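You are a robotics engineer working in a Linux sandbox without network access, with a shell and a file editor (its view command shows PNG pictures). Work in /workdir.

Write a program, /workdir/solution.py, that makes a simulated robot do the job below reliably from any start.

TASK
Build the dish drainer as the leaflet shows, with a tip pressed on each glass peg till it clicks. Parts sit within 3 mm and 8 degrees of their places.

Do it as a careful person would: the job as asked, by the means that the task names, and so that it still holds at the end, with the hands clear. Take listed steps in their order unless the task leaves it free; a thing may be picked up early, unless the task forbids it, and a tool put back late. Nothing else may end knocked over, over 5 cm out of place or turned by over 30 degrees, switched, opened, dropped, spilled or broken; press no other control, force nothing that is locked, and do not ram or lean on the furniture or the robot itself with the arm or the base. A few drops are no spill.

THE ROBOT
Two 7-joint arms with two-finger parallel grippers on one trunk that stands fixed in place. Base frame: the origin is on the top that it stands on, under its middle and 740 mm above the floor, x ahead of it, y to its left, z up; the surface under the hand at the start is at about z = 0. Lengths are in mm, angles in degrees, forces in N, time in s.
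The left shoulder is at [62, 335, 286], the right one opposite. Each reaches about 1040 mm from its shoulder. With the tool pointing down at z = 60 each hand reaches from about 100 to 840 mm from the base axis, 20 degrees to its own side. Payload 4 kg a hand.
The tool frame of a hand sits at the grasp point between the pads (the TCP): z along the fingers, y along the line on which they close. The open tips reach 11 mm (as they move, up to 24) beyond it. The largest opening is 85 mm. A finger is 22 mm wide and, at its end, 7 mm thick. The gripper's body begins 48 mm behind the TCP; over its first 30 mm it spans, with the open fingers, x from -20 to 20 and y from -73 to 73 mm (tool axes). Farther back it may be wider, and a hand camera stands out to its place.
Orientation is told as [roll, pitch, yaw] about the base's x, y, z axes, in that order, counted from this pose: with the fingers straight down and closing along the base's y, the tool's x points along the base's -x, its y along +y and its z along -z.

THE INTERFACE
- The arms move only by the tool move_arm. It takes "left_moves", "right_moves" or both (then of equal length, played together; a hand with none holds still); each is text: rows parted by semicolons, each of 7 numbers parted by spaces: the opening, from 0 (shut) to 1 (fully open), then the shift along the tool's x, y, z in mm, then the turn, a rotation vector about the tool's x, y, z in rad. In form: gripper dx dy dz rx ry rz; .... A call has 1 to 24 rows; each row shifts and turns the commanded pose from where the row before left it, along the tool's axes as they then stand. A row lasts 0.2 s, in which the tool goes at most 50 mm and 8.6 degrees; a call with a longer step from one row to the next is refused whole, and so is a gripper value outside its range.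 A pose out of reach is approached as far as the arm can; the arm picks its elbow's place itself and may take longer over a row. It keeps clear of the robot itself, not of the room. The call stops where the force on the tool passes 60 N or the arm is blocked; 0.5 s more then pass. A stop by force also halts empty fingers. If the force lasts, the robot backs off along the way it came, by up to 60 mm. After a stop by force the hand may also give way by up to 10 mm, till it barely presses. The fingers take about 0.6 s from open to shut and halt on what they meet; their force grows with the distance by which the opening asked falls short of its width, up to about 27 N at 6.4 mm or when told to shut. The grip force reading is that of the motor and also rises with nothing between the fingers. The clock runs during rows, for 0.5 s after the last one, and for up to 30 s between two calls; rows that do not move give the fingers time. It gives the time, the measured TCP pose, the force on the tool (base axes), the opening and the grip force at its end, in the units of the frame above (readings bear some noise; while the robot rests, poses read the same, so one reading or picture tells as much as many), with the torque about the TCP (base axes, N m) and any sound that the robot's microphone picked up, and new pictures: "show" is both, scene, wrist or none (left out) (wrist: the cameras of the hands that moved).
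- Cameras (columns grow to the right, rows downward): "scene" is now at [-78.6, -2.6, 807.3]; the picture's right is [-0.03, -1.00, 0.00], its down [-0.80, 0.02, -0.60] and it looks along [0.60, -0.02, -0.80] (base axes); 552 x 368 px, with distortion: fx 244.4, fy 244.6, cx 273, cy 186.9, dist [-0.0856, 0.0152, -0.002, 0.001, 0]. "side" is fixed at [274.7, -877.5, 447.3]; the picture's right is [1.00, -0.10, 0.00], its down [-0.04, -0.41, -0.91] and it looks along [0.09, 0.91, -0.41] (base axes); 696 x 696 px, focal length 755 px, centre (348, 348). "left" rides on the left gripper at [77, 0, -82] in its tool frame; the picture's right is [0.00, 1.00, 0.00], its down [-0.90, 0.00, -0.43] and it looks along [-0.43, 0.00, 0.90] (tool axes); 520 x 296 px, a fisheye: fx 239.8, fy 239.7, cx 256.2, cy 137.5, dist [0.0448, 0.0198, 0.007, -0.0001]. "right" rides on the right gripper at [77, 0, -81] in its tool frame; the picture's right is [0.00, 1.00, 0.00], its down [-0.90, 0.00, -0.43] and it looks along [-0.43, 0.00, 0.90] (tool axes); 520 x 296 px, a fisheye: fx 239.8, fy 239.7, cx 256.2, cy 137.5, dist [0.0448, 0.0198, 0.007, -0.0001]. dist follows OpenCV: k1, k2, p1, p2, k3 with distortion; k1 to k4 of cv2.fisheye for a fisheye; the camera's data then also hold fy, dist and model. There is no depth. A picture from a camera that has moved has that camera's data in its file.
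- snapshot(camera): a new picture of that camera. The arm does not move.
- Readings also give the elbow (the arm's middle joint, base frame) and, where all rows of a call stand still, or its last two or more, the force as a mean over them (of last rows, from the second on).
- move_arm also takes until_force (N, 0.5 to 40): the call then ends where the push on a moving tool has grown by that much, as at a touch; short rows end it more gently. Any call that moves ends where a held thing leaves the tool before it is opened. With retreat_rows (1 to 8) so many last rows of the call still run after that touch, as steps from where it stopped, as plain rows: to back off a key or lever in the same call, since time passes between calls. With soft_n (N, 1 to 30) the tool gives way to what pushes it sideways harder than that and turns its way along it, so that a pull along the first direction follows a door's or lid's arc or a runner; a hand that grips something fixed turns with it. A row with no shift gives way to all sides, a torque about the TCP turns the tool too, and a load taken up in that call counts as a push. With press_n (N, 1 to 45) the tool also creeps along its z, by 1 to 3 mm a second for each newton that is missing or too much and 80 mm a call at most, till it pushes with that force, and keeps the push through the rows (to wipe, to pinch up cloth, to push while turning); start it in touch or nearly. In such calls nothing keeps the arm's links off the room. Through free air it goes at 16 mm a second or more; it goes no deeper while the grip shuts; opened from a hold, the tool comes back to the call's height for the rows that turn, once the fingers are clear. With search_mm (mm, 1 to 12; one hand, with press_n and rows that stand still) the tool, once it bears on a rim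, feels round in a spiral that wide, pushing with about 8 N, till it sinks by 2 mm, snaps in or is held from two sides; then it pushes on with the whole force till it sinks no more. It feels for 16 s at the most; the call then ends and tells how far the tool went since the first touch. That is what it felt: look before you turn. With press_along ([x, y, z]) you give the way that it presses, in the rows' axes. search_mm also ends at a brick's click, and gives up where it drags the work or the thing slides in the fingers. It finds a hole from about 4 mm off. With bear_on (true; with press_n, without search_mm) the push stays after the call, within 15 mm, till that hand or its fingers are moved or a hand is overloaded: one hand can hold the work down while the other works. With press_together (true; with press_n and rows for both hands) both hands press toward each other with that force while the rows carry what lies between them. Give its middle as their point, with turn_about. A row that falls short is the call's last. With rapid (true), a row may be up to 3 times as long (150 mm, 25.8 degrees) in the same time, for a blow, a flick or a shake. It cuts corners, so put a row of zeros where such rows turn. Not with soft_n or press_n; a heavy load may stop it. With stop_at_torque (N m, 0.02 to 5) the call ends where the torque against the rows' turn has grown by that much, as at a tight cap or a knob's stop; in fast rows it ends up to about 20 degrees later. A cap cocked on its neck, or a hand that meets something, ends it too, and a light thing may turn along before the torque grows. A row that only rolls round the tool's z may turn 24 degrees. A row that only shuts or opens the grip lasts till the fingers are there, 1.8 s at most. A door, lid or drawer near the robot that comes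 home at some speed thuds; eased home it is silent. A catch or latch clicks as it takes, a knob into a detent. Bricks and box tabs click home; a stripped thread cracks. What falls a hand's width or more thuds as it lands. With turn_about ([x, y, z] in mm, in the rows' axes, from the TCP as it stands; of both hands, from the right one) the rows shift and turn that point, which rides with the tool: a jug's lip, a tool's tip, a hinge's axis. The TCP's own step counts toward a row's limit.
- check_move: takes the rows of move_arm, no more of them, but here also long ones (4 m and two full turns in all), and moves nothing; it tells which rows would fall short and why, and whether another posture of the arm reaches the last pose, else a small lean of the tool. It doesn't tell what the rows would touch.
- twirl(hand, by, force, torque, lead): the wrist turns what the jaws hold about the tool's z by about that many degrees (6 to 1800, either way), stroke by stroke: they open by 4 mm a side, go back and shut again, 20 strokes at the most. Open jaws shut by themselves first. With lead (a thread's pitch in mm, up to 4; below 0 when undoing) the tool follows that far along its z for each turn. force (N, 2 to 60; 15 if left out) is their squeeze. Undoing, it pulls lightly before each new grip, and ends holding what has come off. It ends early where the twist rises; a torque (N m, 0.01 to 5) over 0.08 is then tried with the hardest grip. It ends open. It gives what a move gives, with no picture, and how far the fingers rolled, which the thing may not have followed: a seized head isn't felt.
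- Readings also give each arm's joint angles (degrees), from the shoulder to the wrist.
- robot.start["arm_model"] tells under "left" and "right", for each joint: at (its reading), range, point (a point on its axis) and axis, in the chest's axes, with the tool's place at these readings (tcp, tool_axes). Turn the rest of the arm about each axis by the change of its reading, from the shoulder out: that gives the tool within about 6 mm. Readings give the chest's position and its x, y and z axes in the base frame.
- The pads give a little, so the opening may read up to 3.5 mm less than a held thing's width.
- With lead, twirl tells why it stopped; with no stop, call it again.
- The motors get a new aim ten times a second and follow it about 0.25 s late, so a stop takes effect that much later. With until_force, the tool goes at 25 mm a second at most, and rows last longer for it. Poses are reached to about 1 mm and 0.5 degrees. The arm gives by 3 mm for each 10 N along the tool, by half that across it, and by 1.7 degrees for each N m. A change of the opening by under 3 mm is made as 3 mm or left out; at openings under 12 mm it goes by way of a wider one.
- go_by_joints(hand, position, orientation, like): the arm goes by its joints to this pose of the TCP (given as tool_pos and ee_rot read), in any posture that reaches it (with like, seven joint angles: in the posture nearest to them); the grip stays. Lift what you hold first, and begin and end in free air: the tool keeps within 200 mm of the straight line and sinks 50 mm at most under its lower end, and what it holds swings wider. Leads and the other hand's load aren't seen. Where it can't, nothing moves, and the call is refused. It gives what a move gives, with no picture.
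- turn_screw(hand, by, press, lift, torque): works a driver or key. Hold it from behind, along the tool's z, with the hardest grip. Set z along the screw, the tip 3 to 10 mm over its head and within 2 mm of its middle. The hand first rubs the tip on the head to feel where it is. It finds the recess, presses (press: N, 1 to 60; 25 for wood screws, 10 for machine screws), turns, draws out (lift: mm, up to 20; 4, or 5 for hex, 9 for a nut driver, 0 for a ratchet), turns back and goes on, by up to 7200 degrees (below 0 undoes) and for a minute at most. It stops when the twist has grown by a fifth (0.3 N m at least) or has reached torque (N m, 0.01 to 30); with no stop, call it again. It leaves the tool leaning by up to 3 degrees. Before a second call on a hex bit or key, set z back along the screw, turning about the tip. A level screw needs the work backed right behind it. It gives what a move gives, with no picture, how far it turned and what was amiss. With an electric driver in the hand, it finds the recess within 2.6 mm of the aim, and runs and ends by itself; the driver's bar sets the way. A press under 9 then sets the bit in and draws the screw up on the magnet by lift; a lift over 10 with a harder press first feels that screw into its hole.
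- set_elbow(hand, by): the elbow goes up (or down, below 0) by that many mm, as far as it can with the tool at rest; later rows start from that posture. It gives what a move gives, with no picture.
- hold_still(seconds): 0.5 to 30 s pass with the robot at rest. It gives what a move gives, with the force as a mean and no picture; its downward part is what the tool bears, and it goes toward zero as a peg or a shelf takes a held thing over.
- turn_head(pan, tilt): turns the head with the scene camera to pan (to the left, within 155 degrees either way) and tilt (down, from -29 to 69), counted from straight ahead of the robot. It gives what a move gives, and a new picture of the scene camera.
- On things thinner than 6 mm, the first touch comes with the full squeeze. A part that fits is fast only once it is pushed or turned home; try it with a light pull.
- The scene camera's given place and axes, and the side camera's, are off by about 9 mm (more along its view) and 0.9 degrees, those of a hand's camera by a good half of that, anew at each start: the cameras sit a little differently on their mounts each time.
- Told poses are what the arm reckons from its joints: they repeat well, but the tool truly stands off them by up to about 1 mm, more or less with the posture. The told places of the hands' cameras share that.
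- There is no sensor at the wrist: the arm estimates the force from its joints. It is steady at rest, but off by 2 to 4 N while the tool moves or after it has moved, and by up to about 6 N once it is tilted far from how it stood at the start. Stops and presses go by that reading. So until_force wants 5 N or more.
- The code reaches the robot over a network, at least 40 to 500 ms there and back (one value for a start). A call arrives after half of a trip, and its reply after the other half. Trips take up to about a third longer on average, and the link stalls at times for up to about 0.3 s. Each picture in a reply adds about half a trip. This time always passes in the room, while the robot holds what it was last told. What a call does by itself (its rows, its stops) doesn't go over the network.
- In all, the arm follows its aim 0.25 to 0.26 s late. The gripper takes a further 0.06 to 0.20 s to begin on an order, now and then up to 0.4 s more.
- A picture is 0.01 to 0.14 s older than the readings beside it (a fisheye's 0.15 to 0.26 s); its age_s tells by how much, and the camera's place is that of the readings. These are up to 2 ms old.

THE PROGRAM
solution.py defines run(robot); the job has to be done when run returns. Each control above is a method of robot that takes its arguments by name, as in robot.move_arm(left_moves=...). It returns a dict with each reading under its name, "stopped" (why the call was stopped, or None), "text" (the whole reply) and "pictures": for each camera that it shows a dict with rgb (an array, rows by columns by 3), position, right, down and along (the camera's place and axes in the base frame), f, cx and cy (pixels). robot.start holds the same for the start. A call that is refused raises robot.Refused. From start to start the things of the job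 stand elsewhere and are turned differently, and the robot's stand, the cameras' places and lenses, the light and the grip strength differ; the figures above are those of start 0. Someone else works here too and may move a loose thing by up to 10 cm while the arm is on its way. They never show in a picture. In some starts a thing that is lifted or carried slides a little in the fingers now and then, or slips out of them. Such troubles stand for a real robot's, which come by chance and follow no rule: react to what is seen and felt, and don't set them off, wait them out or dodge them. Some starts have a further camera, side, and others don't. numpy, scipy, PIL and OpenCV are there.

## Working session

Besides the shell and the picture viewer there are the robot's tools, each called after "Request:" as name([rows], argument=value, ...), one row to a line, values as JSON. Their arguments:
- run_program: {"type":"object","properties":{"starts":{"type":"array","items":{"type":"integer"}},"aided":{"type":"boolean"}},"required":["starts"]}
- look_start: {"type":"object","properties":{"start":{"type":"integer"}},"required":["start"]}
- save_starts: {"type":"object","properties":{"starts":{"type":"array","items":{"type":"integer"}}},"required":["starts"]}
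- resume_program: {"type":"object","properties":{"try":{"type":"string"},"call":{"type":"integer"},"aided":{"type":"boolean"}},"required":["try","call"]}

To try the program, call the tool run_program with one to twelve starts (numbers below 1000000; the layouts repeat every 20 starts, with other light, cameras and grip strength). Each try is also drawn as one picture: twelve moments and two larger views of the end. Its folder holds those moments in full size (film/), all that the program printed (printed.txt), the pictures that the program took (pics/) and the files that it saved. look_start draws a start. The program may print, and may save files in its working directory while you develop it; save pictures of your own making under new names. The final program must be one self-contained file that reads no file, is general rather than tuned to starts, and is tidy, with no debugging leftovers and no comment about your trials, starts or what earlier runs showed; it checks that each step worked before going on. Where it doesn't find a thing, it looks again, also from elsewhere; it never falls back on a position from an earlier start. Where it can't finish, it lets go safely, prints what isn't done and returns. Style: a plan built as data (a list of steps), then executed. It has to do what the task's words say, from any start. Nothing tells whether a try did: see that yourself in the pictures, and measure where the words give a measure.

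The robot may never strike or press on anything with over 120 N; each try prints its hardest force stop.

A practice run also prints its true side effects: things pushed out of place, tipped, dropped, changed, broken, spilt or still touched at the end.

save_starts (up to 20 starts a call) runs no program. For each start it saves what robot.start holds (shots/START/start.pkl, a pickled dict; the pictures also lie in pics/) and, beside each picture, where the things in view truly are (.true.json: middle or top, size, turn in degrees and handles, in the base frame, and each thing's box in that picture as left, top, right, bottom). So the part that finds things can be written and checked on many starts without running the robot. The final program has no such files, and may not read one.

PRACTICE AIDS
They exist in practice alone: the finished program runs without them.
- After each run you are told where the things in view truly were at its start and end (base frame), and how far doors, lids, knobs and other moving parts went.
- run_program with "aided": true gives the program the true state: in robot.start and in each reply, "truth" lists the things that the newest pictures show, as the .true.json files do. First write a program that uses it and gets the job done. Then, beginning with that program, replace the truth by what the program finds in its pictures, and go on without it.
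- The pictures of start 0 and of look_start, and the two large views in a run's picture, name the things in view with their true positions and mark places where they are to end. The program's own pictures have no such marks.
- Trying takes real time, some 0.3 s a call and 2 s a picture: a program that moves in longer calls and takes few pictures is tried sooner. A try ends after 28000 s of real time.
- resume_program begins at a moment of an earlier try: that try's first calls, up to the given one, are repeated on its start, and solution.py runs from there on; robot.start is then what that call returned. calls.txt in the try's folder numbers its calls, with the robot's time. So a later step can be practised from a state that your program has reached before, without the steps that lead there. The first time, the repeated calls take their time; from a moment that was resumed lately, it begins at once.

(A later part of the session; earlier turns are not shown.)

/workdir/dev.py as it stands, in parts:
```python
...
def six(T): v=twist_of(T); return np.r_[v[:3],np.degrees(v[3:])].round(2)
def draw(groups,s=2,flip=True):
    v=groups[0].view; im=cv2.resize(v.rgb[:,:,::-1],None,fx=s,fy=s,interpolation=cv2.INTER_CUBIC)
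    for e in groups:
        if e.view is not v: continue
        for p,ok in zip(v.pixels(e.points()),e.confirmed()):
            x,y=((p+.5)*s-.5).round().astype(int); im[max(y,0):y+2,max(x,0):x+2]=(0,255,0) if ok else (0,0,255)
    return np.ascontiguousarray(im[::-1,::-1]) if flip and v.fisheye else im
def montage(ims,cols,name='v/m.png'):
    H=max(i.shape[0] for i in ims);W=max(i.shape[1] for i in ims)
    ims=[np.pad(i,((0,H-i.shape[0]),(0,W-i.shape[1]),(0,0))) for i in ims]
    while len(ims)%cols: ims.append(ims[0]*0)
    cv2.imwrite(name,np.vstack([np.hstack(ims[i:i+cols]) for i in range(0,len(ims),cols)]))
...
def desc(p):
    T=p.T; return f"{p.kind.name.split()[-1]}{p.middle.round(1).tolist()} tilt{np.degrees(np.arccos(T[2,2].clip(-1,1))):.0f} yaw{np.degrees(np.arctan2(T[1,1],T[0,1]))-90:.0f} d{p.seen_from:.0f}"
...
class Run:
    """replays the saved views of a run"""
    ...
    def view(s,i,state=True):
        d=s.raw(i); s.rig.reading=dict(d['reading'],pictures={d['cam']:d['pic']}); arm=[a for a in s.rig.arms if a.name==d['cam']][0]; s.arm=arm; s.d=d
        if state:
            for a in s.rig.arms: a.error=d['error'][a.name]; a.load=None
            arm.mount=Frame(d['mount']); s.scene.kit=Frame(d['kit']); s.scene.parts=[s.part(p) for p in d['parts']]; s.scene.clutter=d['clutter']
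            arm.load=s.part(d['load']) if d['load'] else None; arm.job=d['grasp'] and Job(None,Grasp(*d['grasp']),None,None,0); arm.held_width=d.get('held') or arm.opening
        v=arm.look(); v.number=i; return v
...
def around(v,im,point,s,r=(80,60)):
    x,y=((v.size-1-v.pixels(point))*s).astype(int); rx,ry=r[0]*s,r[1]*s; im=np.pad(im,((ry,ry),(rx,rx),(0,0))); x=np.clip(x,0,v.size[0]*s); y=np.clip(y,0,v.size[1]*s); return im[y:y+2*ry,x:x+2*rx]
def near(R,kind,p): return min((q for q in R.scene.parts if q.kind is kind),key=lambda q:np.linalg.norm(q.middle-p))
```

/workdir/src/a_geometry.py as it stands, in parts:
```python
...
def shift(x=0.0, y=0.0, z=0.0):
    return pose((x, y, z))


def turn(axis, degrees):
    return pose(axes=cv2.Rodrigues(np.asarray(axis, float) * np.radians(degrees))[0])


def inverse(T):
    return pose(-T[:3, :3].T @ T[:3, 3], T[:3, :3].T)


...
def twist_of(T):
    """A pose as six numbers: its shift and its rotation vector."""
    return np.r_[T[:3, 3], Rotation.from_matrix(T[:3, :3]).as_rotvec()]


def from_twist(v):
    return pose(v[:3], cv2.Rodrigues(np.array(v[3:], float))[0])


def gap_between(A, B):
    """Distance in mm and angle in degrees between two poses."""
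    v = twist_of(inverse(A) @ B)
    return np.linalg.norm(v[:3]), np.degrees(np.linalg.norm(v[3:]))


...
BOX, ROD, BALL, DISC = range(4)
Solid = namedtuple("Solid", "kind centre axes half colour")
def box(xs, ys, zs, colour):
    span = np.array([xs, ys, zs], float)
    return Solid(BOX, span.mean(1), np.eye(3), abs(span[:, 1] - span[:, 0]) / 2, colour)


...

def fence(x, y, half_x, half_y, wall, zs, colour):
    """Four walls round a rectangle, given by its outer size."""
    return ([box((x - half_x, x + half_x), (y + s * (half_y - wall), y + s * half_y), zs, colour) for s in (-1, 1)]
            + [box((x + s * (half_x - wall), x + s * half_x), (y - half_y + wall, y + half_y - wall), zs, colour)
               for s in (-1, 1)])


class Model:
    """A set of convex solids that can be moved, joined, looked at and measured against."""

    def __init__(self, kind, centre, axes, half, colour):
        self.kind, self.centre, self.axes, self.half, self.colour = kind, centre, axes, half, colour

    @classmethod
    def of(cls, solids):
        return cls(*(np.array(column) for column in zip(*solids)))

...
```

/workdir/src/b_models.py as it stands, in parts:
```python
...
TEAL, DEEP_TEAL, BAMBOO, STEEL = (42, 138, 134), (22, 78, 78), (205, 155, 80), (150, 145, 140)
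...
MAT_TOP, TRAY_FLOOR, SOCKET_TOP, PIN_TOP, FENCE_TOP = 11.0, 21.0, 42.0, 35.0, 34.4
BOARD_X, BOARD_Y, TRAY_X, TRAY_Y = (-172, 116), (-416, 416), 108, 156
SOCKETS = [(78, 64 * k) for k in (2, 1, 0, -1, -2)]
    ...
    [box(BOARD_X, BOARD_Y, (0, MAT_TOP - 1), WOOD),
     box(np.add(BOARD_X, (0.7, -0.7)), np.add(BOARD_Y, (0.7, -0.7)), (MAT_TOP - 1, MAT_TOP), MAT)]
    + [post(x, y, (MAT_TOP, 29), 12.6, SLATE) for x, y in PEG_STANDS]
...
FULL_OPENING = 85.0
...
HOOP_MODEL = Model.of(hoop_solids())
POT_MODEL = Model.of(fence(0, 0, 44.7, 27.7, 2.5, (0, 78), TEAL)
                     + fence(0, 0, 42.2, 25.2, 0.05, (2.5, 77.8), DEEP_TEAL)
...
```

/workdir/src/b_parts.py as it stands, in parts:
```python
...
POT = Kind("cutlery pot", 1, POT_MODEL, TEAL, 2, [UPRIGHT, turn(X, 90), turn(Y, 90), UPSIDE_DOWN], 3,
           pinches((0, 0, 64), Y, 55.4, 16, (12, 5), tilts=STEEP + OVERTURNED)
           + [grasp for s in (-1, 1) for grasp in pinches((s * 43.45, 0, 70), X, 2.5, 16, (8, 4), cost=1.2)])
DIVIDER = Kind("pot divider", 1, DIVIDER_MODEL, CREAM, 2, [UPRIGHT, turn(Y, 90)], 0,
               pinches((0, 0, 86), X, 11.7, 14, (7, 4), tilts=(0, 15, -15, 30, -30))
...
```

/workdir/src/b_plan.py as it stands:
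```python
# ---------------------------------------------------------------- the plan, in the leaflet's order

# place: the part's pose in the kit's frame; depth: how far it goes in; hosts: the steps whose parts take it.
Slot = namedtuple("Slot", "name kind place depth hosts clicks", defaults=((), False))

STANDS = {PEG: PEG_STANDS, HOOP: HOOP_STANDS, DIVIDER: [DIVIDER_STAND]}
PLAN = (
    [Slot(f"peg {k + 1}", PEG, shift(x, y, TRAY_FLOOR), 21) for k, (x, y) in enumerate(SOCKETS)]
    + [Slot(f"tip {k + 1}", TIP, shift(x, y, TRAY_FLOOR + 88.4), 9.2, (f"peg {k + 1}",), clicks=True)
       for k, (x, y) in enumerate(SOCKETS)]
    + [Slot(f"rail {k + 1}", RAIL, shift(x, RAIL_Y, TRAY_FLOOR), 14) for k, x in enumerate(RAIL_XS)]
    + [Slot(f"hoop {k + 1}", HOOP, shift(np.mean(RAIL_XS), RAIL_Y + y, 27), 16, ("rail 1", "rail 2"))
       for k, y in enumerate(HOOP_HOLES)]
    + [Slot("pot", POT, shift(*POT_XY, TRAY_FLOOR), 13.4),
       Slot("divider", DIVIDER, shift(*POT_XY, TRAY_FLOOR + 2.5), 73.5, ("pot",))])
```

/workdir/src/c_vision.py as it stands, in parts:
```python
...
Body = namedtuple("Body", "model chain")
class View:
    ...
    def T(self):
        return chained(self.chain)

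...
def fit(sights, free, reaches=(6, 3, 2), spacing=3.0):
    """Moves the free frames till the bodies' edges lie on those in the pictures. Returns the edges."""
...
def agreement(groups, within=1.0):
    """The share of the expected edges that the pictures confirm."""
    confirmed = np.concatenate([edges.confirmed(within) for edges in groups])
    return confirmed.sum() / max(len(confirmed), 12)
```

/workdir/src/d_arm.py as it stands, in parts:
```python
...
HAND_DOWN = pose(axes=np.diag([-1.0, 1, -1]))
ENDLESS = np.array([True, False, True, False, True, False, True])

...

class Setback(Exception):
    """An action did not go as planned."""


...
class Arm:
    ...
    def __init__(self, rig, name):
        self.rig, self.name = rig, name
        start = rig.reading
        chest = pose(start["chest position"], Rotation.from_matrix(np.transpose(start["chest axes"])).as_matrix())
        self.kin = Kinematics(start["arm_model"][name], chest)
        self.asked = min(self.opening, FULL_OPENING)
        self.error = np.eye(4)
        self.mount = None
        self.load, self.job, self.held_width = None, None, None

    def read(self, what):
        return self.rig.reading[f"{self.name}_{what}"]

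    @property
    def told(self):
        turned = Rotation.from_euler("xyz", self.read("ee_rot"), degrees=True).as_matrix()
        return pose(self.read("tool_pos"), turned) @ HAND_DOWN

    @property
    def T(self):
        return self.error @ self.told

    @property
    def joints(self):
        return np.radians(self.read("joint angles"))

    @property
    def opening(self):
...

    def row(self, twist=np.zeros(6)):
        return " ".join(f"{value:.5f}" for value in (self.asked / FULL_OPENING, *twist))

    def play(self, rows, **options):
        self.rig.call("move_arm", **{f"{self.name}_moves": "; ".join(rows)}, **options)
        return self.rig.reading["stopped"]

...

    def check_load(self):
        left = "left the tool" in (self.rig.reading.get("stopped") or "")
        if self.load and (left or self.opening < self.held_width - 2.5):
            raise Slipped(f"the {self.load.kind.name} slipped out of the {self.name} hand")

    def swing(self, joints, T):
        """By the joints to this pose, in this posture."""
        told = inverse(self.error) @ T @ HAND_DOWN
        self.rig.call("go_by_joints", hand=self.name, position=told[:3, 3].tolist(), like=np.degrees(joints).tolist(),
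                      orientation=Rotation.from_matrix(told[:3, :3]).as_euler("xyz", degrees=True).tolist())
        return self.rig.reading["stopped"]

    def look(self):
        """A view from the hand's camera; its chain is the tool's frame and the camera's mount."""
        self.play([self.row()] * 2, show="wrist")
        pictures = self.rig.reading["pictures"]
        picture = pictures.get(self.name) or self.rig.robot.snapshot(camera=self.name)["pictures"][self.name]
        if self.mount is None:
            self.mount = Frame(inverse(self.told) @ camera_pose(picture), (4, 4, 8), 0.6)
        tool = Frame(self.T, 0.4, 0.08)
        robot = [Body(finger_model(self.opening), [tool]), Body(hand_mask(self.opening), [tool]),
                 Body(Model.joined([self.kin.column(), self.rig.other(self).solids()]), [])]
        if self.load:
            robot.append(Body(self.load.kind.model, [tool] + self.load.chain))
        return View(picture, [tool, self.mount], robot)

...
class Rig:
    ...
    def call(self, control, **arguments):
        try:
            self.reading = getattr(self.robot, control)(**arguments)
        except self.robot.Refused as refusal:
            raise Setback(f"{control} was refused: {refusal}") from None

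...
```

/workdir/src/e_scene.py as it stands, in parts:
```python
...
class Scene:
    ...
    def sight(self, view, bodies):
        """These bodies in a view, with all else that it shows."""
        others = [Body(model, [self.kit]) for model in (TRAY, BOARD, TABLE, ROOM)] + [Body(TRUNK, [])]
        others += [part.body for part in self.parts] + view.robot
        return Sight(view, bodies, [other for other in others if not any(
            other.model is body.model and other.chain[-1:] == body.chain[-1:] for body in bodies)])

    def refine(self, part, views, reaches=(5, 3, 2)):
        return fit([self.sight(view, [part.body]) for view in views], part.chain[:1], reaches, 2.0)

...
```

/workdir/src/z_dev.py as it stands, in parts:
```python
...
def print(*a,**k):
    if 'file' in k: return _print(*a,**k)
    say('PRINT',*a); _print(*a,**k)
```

View /workdir/v/m.png

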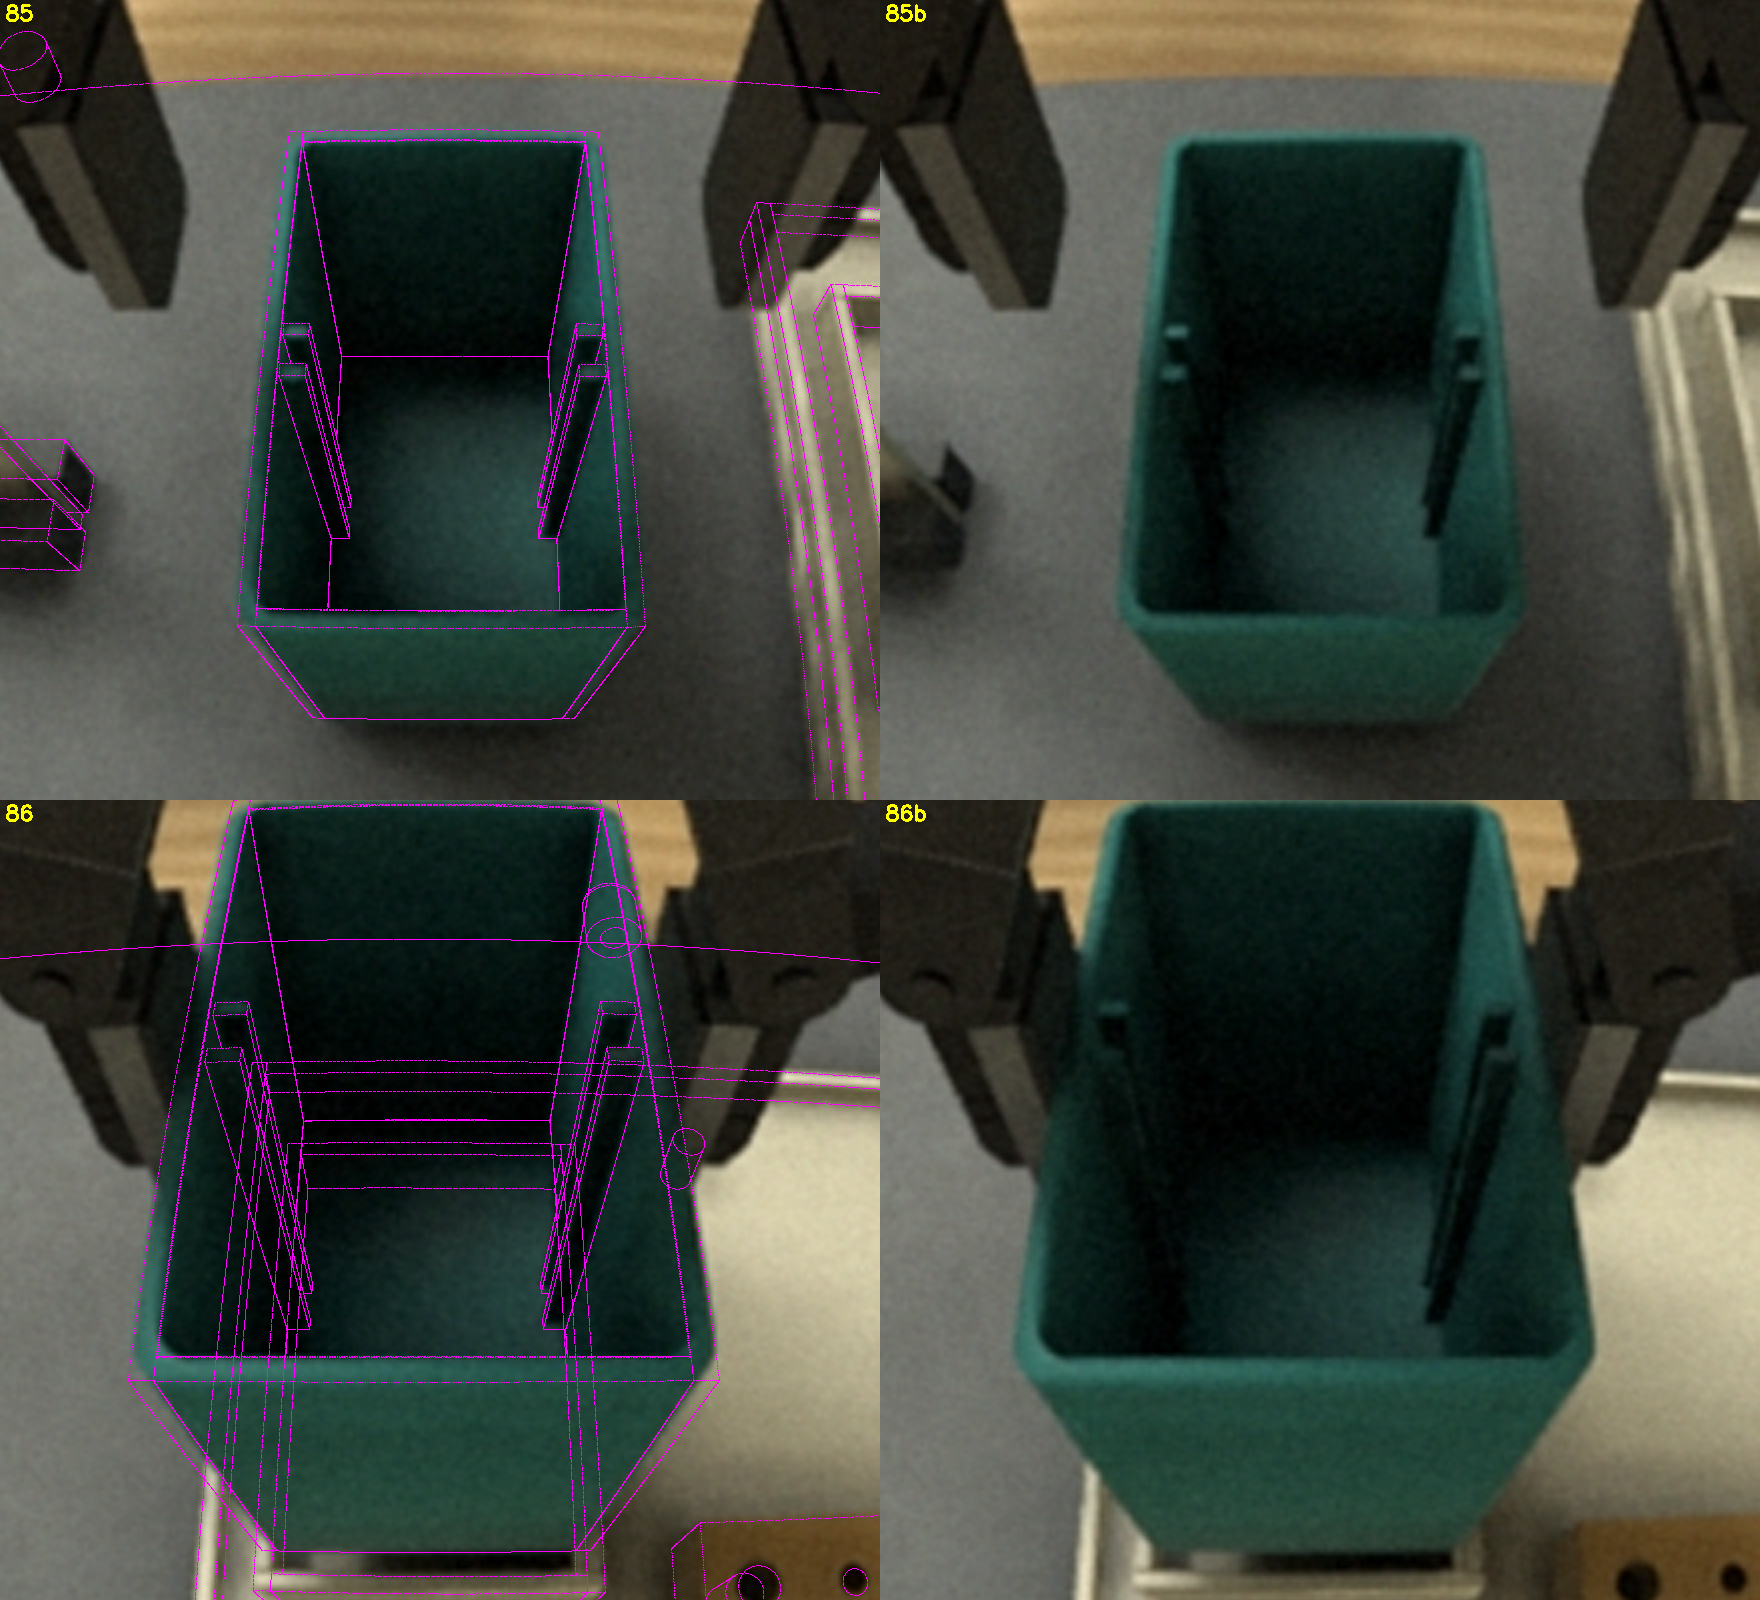

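```bash
cd /workdir; export OMP_NUM_THREADS=1 OPENBLAS_NUM_THREADS=1; cat > ed.py <<'E'
import sys
def sub(f,a,b,n=1):
    p='/workdir/src/'+f; s=open(p).read(); assert s.count(a)==n,(f,a[:60],s.count(a)); open(p,'w').write(s.replace(a,b))
def block(f,start,end,new):
    "replaces from the text start up to (not including) the text end; end None: to the end of the file"
    p='/workdir/src/'+f; s=open(p).read(); assert s.count(start)==1,(f,start,s.count(start)); i=s.index(start); j=len(s) if end is None else s.index(end,i+1); open(p,'w').write(s[:i]+new+s[j:])
E
python3 - <<'E'
from ed import *
block('a_geometry.py','def fence(','class Model:','''def fence(x, y, half_x, half_y, wall, zs, colour, radius=0.0):
    """Four walls round a rectangle, given by its outer size and the outer radius of its corners."""
    long, short = half_x - radius, half_y - max(radius, wall)
    solids = ([box((x - long, x + long), (y + s * (half_y - wall), y + s * half_y), zs, colour) for s in (-1, 1)]
              + [box((x + s * (half_x - wall), x + s * half_x), (y - short, y + short), zs, colour) for s in (-1, 1)])
    for degrees in np.arange(22.5, 360, 45) if radius else ():
        axes = turn(Z, degrees)[:3, :3]
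        centre = (x, y, np.mean(zs)) + np.sign(axes[:, 0]) * (long, short, 0) + (0.96 * radius - wall / 2) * axes[:, 0]
        solids.append(Solid(BOX, centre, axes, (wall / 2, 0.39 * radius, np.ptp(zs) / 2), colour))
    return solids


''')
sub('b_models.py','(-172, 116), (-416, 416), 108','(-174, 118), (-418, 418), 108')
sub('b_models.py','np.add(BOARD_X, (0.7, -0.7)), np.add(BOARD_Y, (0.7, -0.7))','np.add(BOARD_X, (2, -2)), np.add(BOARD_Y, (2, -2))')
block('b_models.py','POT_MODEL =','DIVIDER_MODEL','''POT_MODEL = Model.of(fence(0, 0, 45, 28, 2.5, (0, 77.6), TEAL, 6)
                     + fence(0, 0, 42.5, 25.5, 0.05, (4, 77.4), DEEP_TEAL, 3.5)
                     + [box((-42.5, 42.5), (-25.5, 25.5), (0, 1), TEAL),
                        box((-42.5, 42.5), (-25.5, 25.5), (1, 4), DEEP_TEAL)]
                     + [box((s * 2.65, s * 4.75), (t * 25.5, t * 21.1), (4, 76), TEAL)
                        for s in (-1, 1) for t in (-1, 1)])
''')
sub('b_parts.py','Y, 55.4, 16','Y, 56, 16')
sub('b_parts.py','s * 43.45','s * 43.75')
sub('b_plan.py','TRAY_FLOOR + 2.5), 73.5','TRAY_FLOOR + 4), 72')
E
cat > t14.py <<'E'
from dev import *
R=Run('010_start25'); ims=[]
for i in (85,86,87,92,100):
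    v=R.view(i)
    if i in(86,87):
        R.view(86); l=R.arm.load; v=R.view(i); v.robot[-1]=Body(POT.model,v.chain[:1]+l.chain); T0=l.T
        g=fit([R.scene.sight(v,v.robot[-1:])],l.chain[:1],(6,3,2),2.0); print(i,six(l.T@inverse(T0)),agreement(g,1.2),(R.arm.T@l.T@shift(z=39))[:3,3])
    else:
        p=near(R,POT,(358,-200,50)); g=R.scene.refine(p,[v]); print(i,desc(p),agreement(g,1.2))
    im=draw(g,3); ims.append(around(v,im,v.T[:3,3]+v.T[:3,2]*150,3,(100,110)))
montage(ims,3)
E
python3 t14.py
```

```text
85 pot[357.1, -275.1, 48.5] tilt0 yaw0 d216 0.5705669481302774
86 [-0.11 -0.   -0.08 -0.15  0.35 -0.02] 0.46437857514300573 [ 355.18 -152.51   86.82]
87 [ 0.36 -1.02 -0.54  0.5   0.85  2.21] 0.4770594369134515 [ 359.38 -148.75   84.23]
92 pot[356.1, -153.3, 59.2] tilt1 yaw0 d0 0.5290322580645161
100 pot[355.6, -151.3, 60.0] tilt0 yaw-0 d0 0.5764304013663536
```

View /workdir/v/m.png

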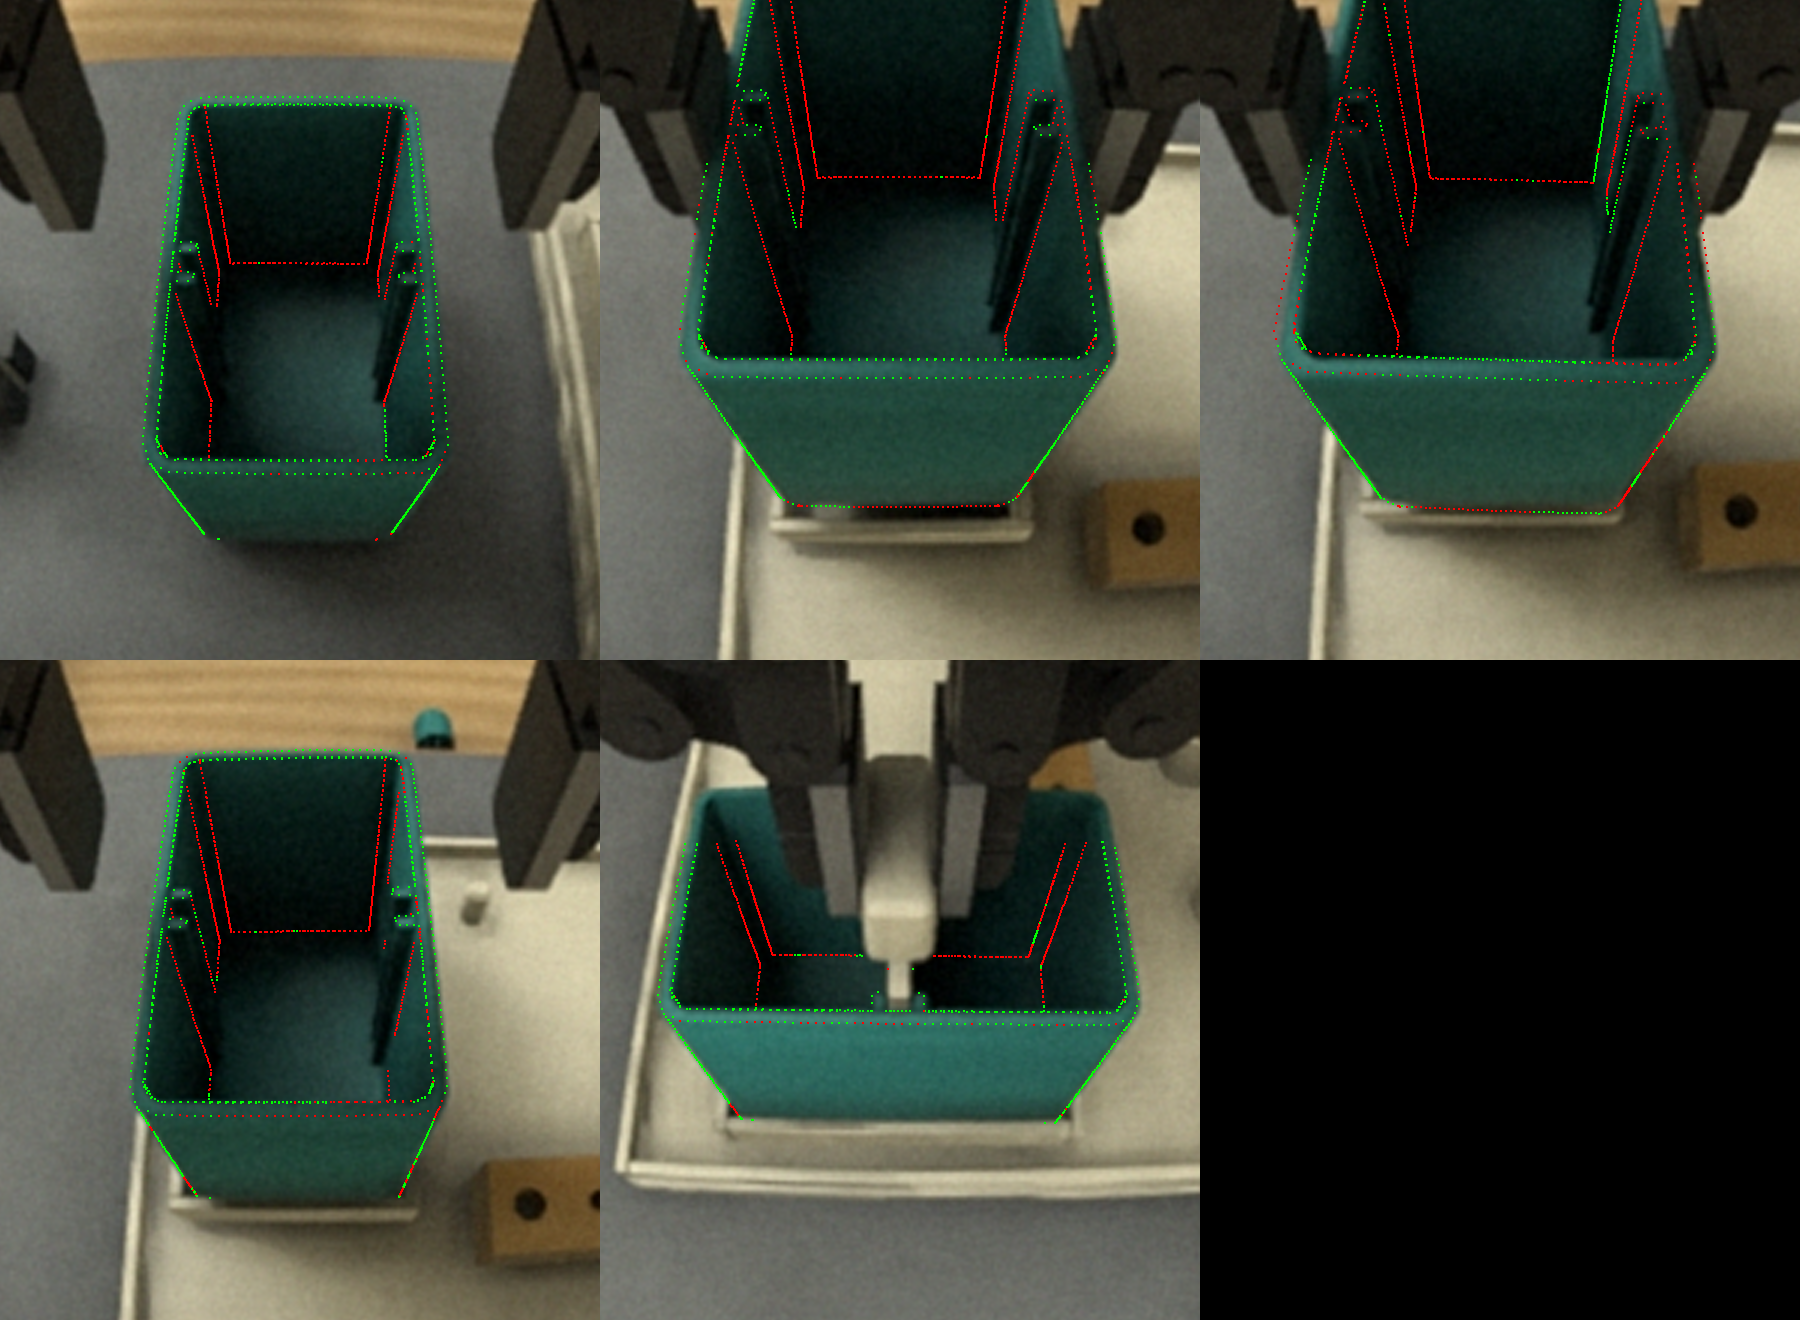

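```bash
cd /workdir; export OMP_NUM_THREADS=1 OPENBLAS_NUM_THREADS=1; python3 - <<'E'
from ed import *
block('b_models.py','POT_MODEL =','DIVIDER_MODEL','''POT_MODEL = Model.of(fence(0, 0, 45, 28, 2.5, (0, 77.6), TEAL, 6)
                     + fence(0, 0, 42.5, 25.5, 0.2, (4, 77.4), DEEP_TEAL, 3.5)
                     + [box((-42.5, 42.5), (-25.5, 25.5), zs, colour)
                        for zs, colour in (((0, 1), TEAL), ((1, 4), np.multiply(DEEP_TEAL, 0.7)))]
                     + [box((s * 2.65, s * 4.75), (t * 25.5, t * 21.1), zs, colour) for s in (-1, 1) for t in (-1, 1)
                        for zs, colour in (((4, 75.9), DEEP_TEAL), ((75.9, 76), TEAL))])
''')
# aim filter
sub('d_arm.py','''        self.error = np.eye(4)
        self.mount = None
''','''        self.error, self.steady = np.eye(4), self.told
        self.mount = None
''')
sub('d_arm.py','''    @property
    def joints(self):''','''    @property
    def aim(self):
        """The tool's pose without the jitter of its joints; moves are counted from here."""
        return self.error @ self.steady

    @property
    def joints(self):''')
block('d_arm.py','    def row(self','    def check_load','''    def play(self, twists, **options):
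        """One call of rows, each a shift and a turn of the tool. Returns why it was stopped, if it was."""
        rows = "; ".join(" ".join(f"{value:.5f}" for value in (self.asked / FULL_OPENING, *twist)) for twist in twists)
        self.rig.call("move_arm", **{f"{self.name}_moves": rows}, **options)
        due = self.steady
        for twist in twists:
            due = due @ from_twist(twist)
        self.steady = self.told
        if np.any(twists):
            jitter = (self.steady - due)[:3, 3]
            self.steady[:3, 3] -= 0.7 * jitter * (abs(jitter) < 1.2)
        else:
            self.steady[:3, 3] = due[:3, 3]
        return self.rig.reading["stopped"]

    def glide(self, *poses, step=40.0, **options):
        """Straight through the poses. Returns why the move was stopped, if it was."""
        legs = zip((self.aim, *poses), poses, np.broadcast_to(step, len(poses)))
        twists = [twist for leg in legs for twist in twists_between(*leg)]
        for k in range(0, len(twists), 24):
            stopped = self.play(twists[k:k + 24], **options)
            if stopped:
                return stopped
        return None

    def grip(self, opening):
        self.asked = float(np.clip(opening, 0, FULL_OPENING))
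        self.play(STILL)

''')
sub('d_arm.py','''as_euler("xyz", degrees=True).tolist())
''','''as_euler("xyz", degrees=True).tolist())
        self.steady = self.told
''')
sub('d_arm.py','self.play([self.row()] * 2, show="wrist")','self.play(STILL, show="wrist")')
sub('d_arm.py','''class Setback(Exception):''','''def twists_between(start, end, step):
    """A straight move as rows of at most this length."""
    distance, angle = gap_between(start, end)
    count = int(max(distance / step, angle / 7) + 1)
    spin = twist_of(inverse(start) @ end)[3:] / count
    axes = [start[:3, :3] @ cv2.Rodrigues(k * spin)[0] for k in range(count)]
    return [np.r_[(end - start)[:3, 3] @ R / count, spin] for R in axes]


class Setback(Exception):''')
sub('d_arm.py','''ENDLESS =''','''STILL = np.zeros((2, 6))
ENDLESS =''')
E
python3 t14.py
```

```text
85 pot[357.1, -275.1, 48.6] tilt0 yaw0 d216 0.9281376518218624
86 [-0.17  0.08  0.07 -0.26  0.22 -0.1 ] 0.8051197357555739 [ 355.04 -152.66   86.67]
87 [-0.15  0.07  0.05 -0.46  0.24 -0.2 ] 0.7991666666666667 [ 358.54 -150.39   83.61]
92 pot[356.0, -153.7, 59.1] tilt0 yaw0 d0 0.8564206268958544
100 pot[355.6, -151.3, 60.0] tilt0 yaw0 d0 0.9409090909090909
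```

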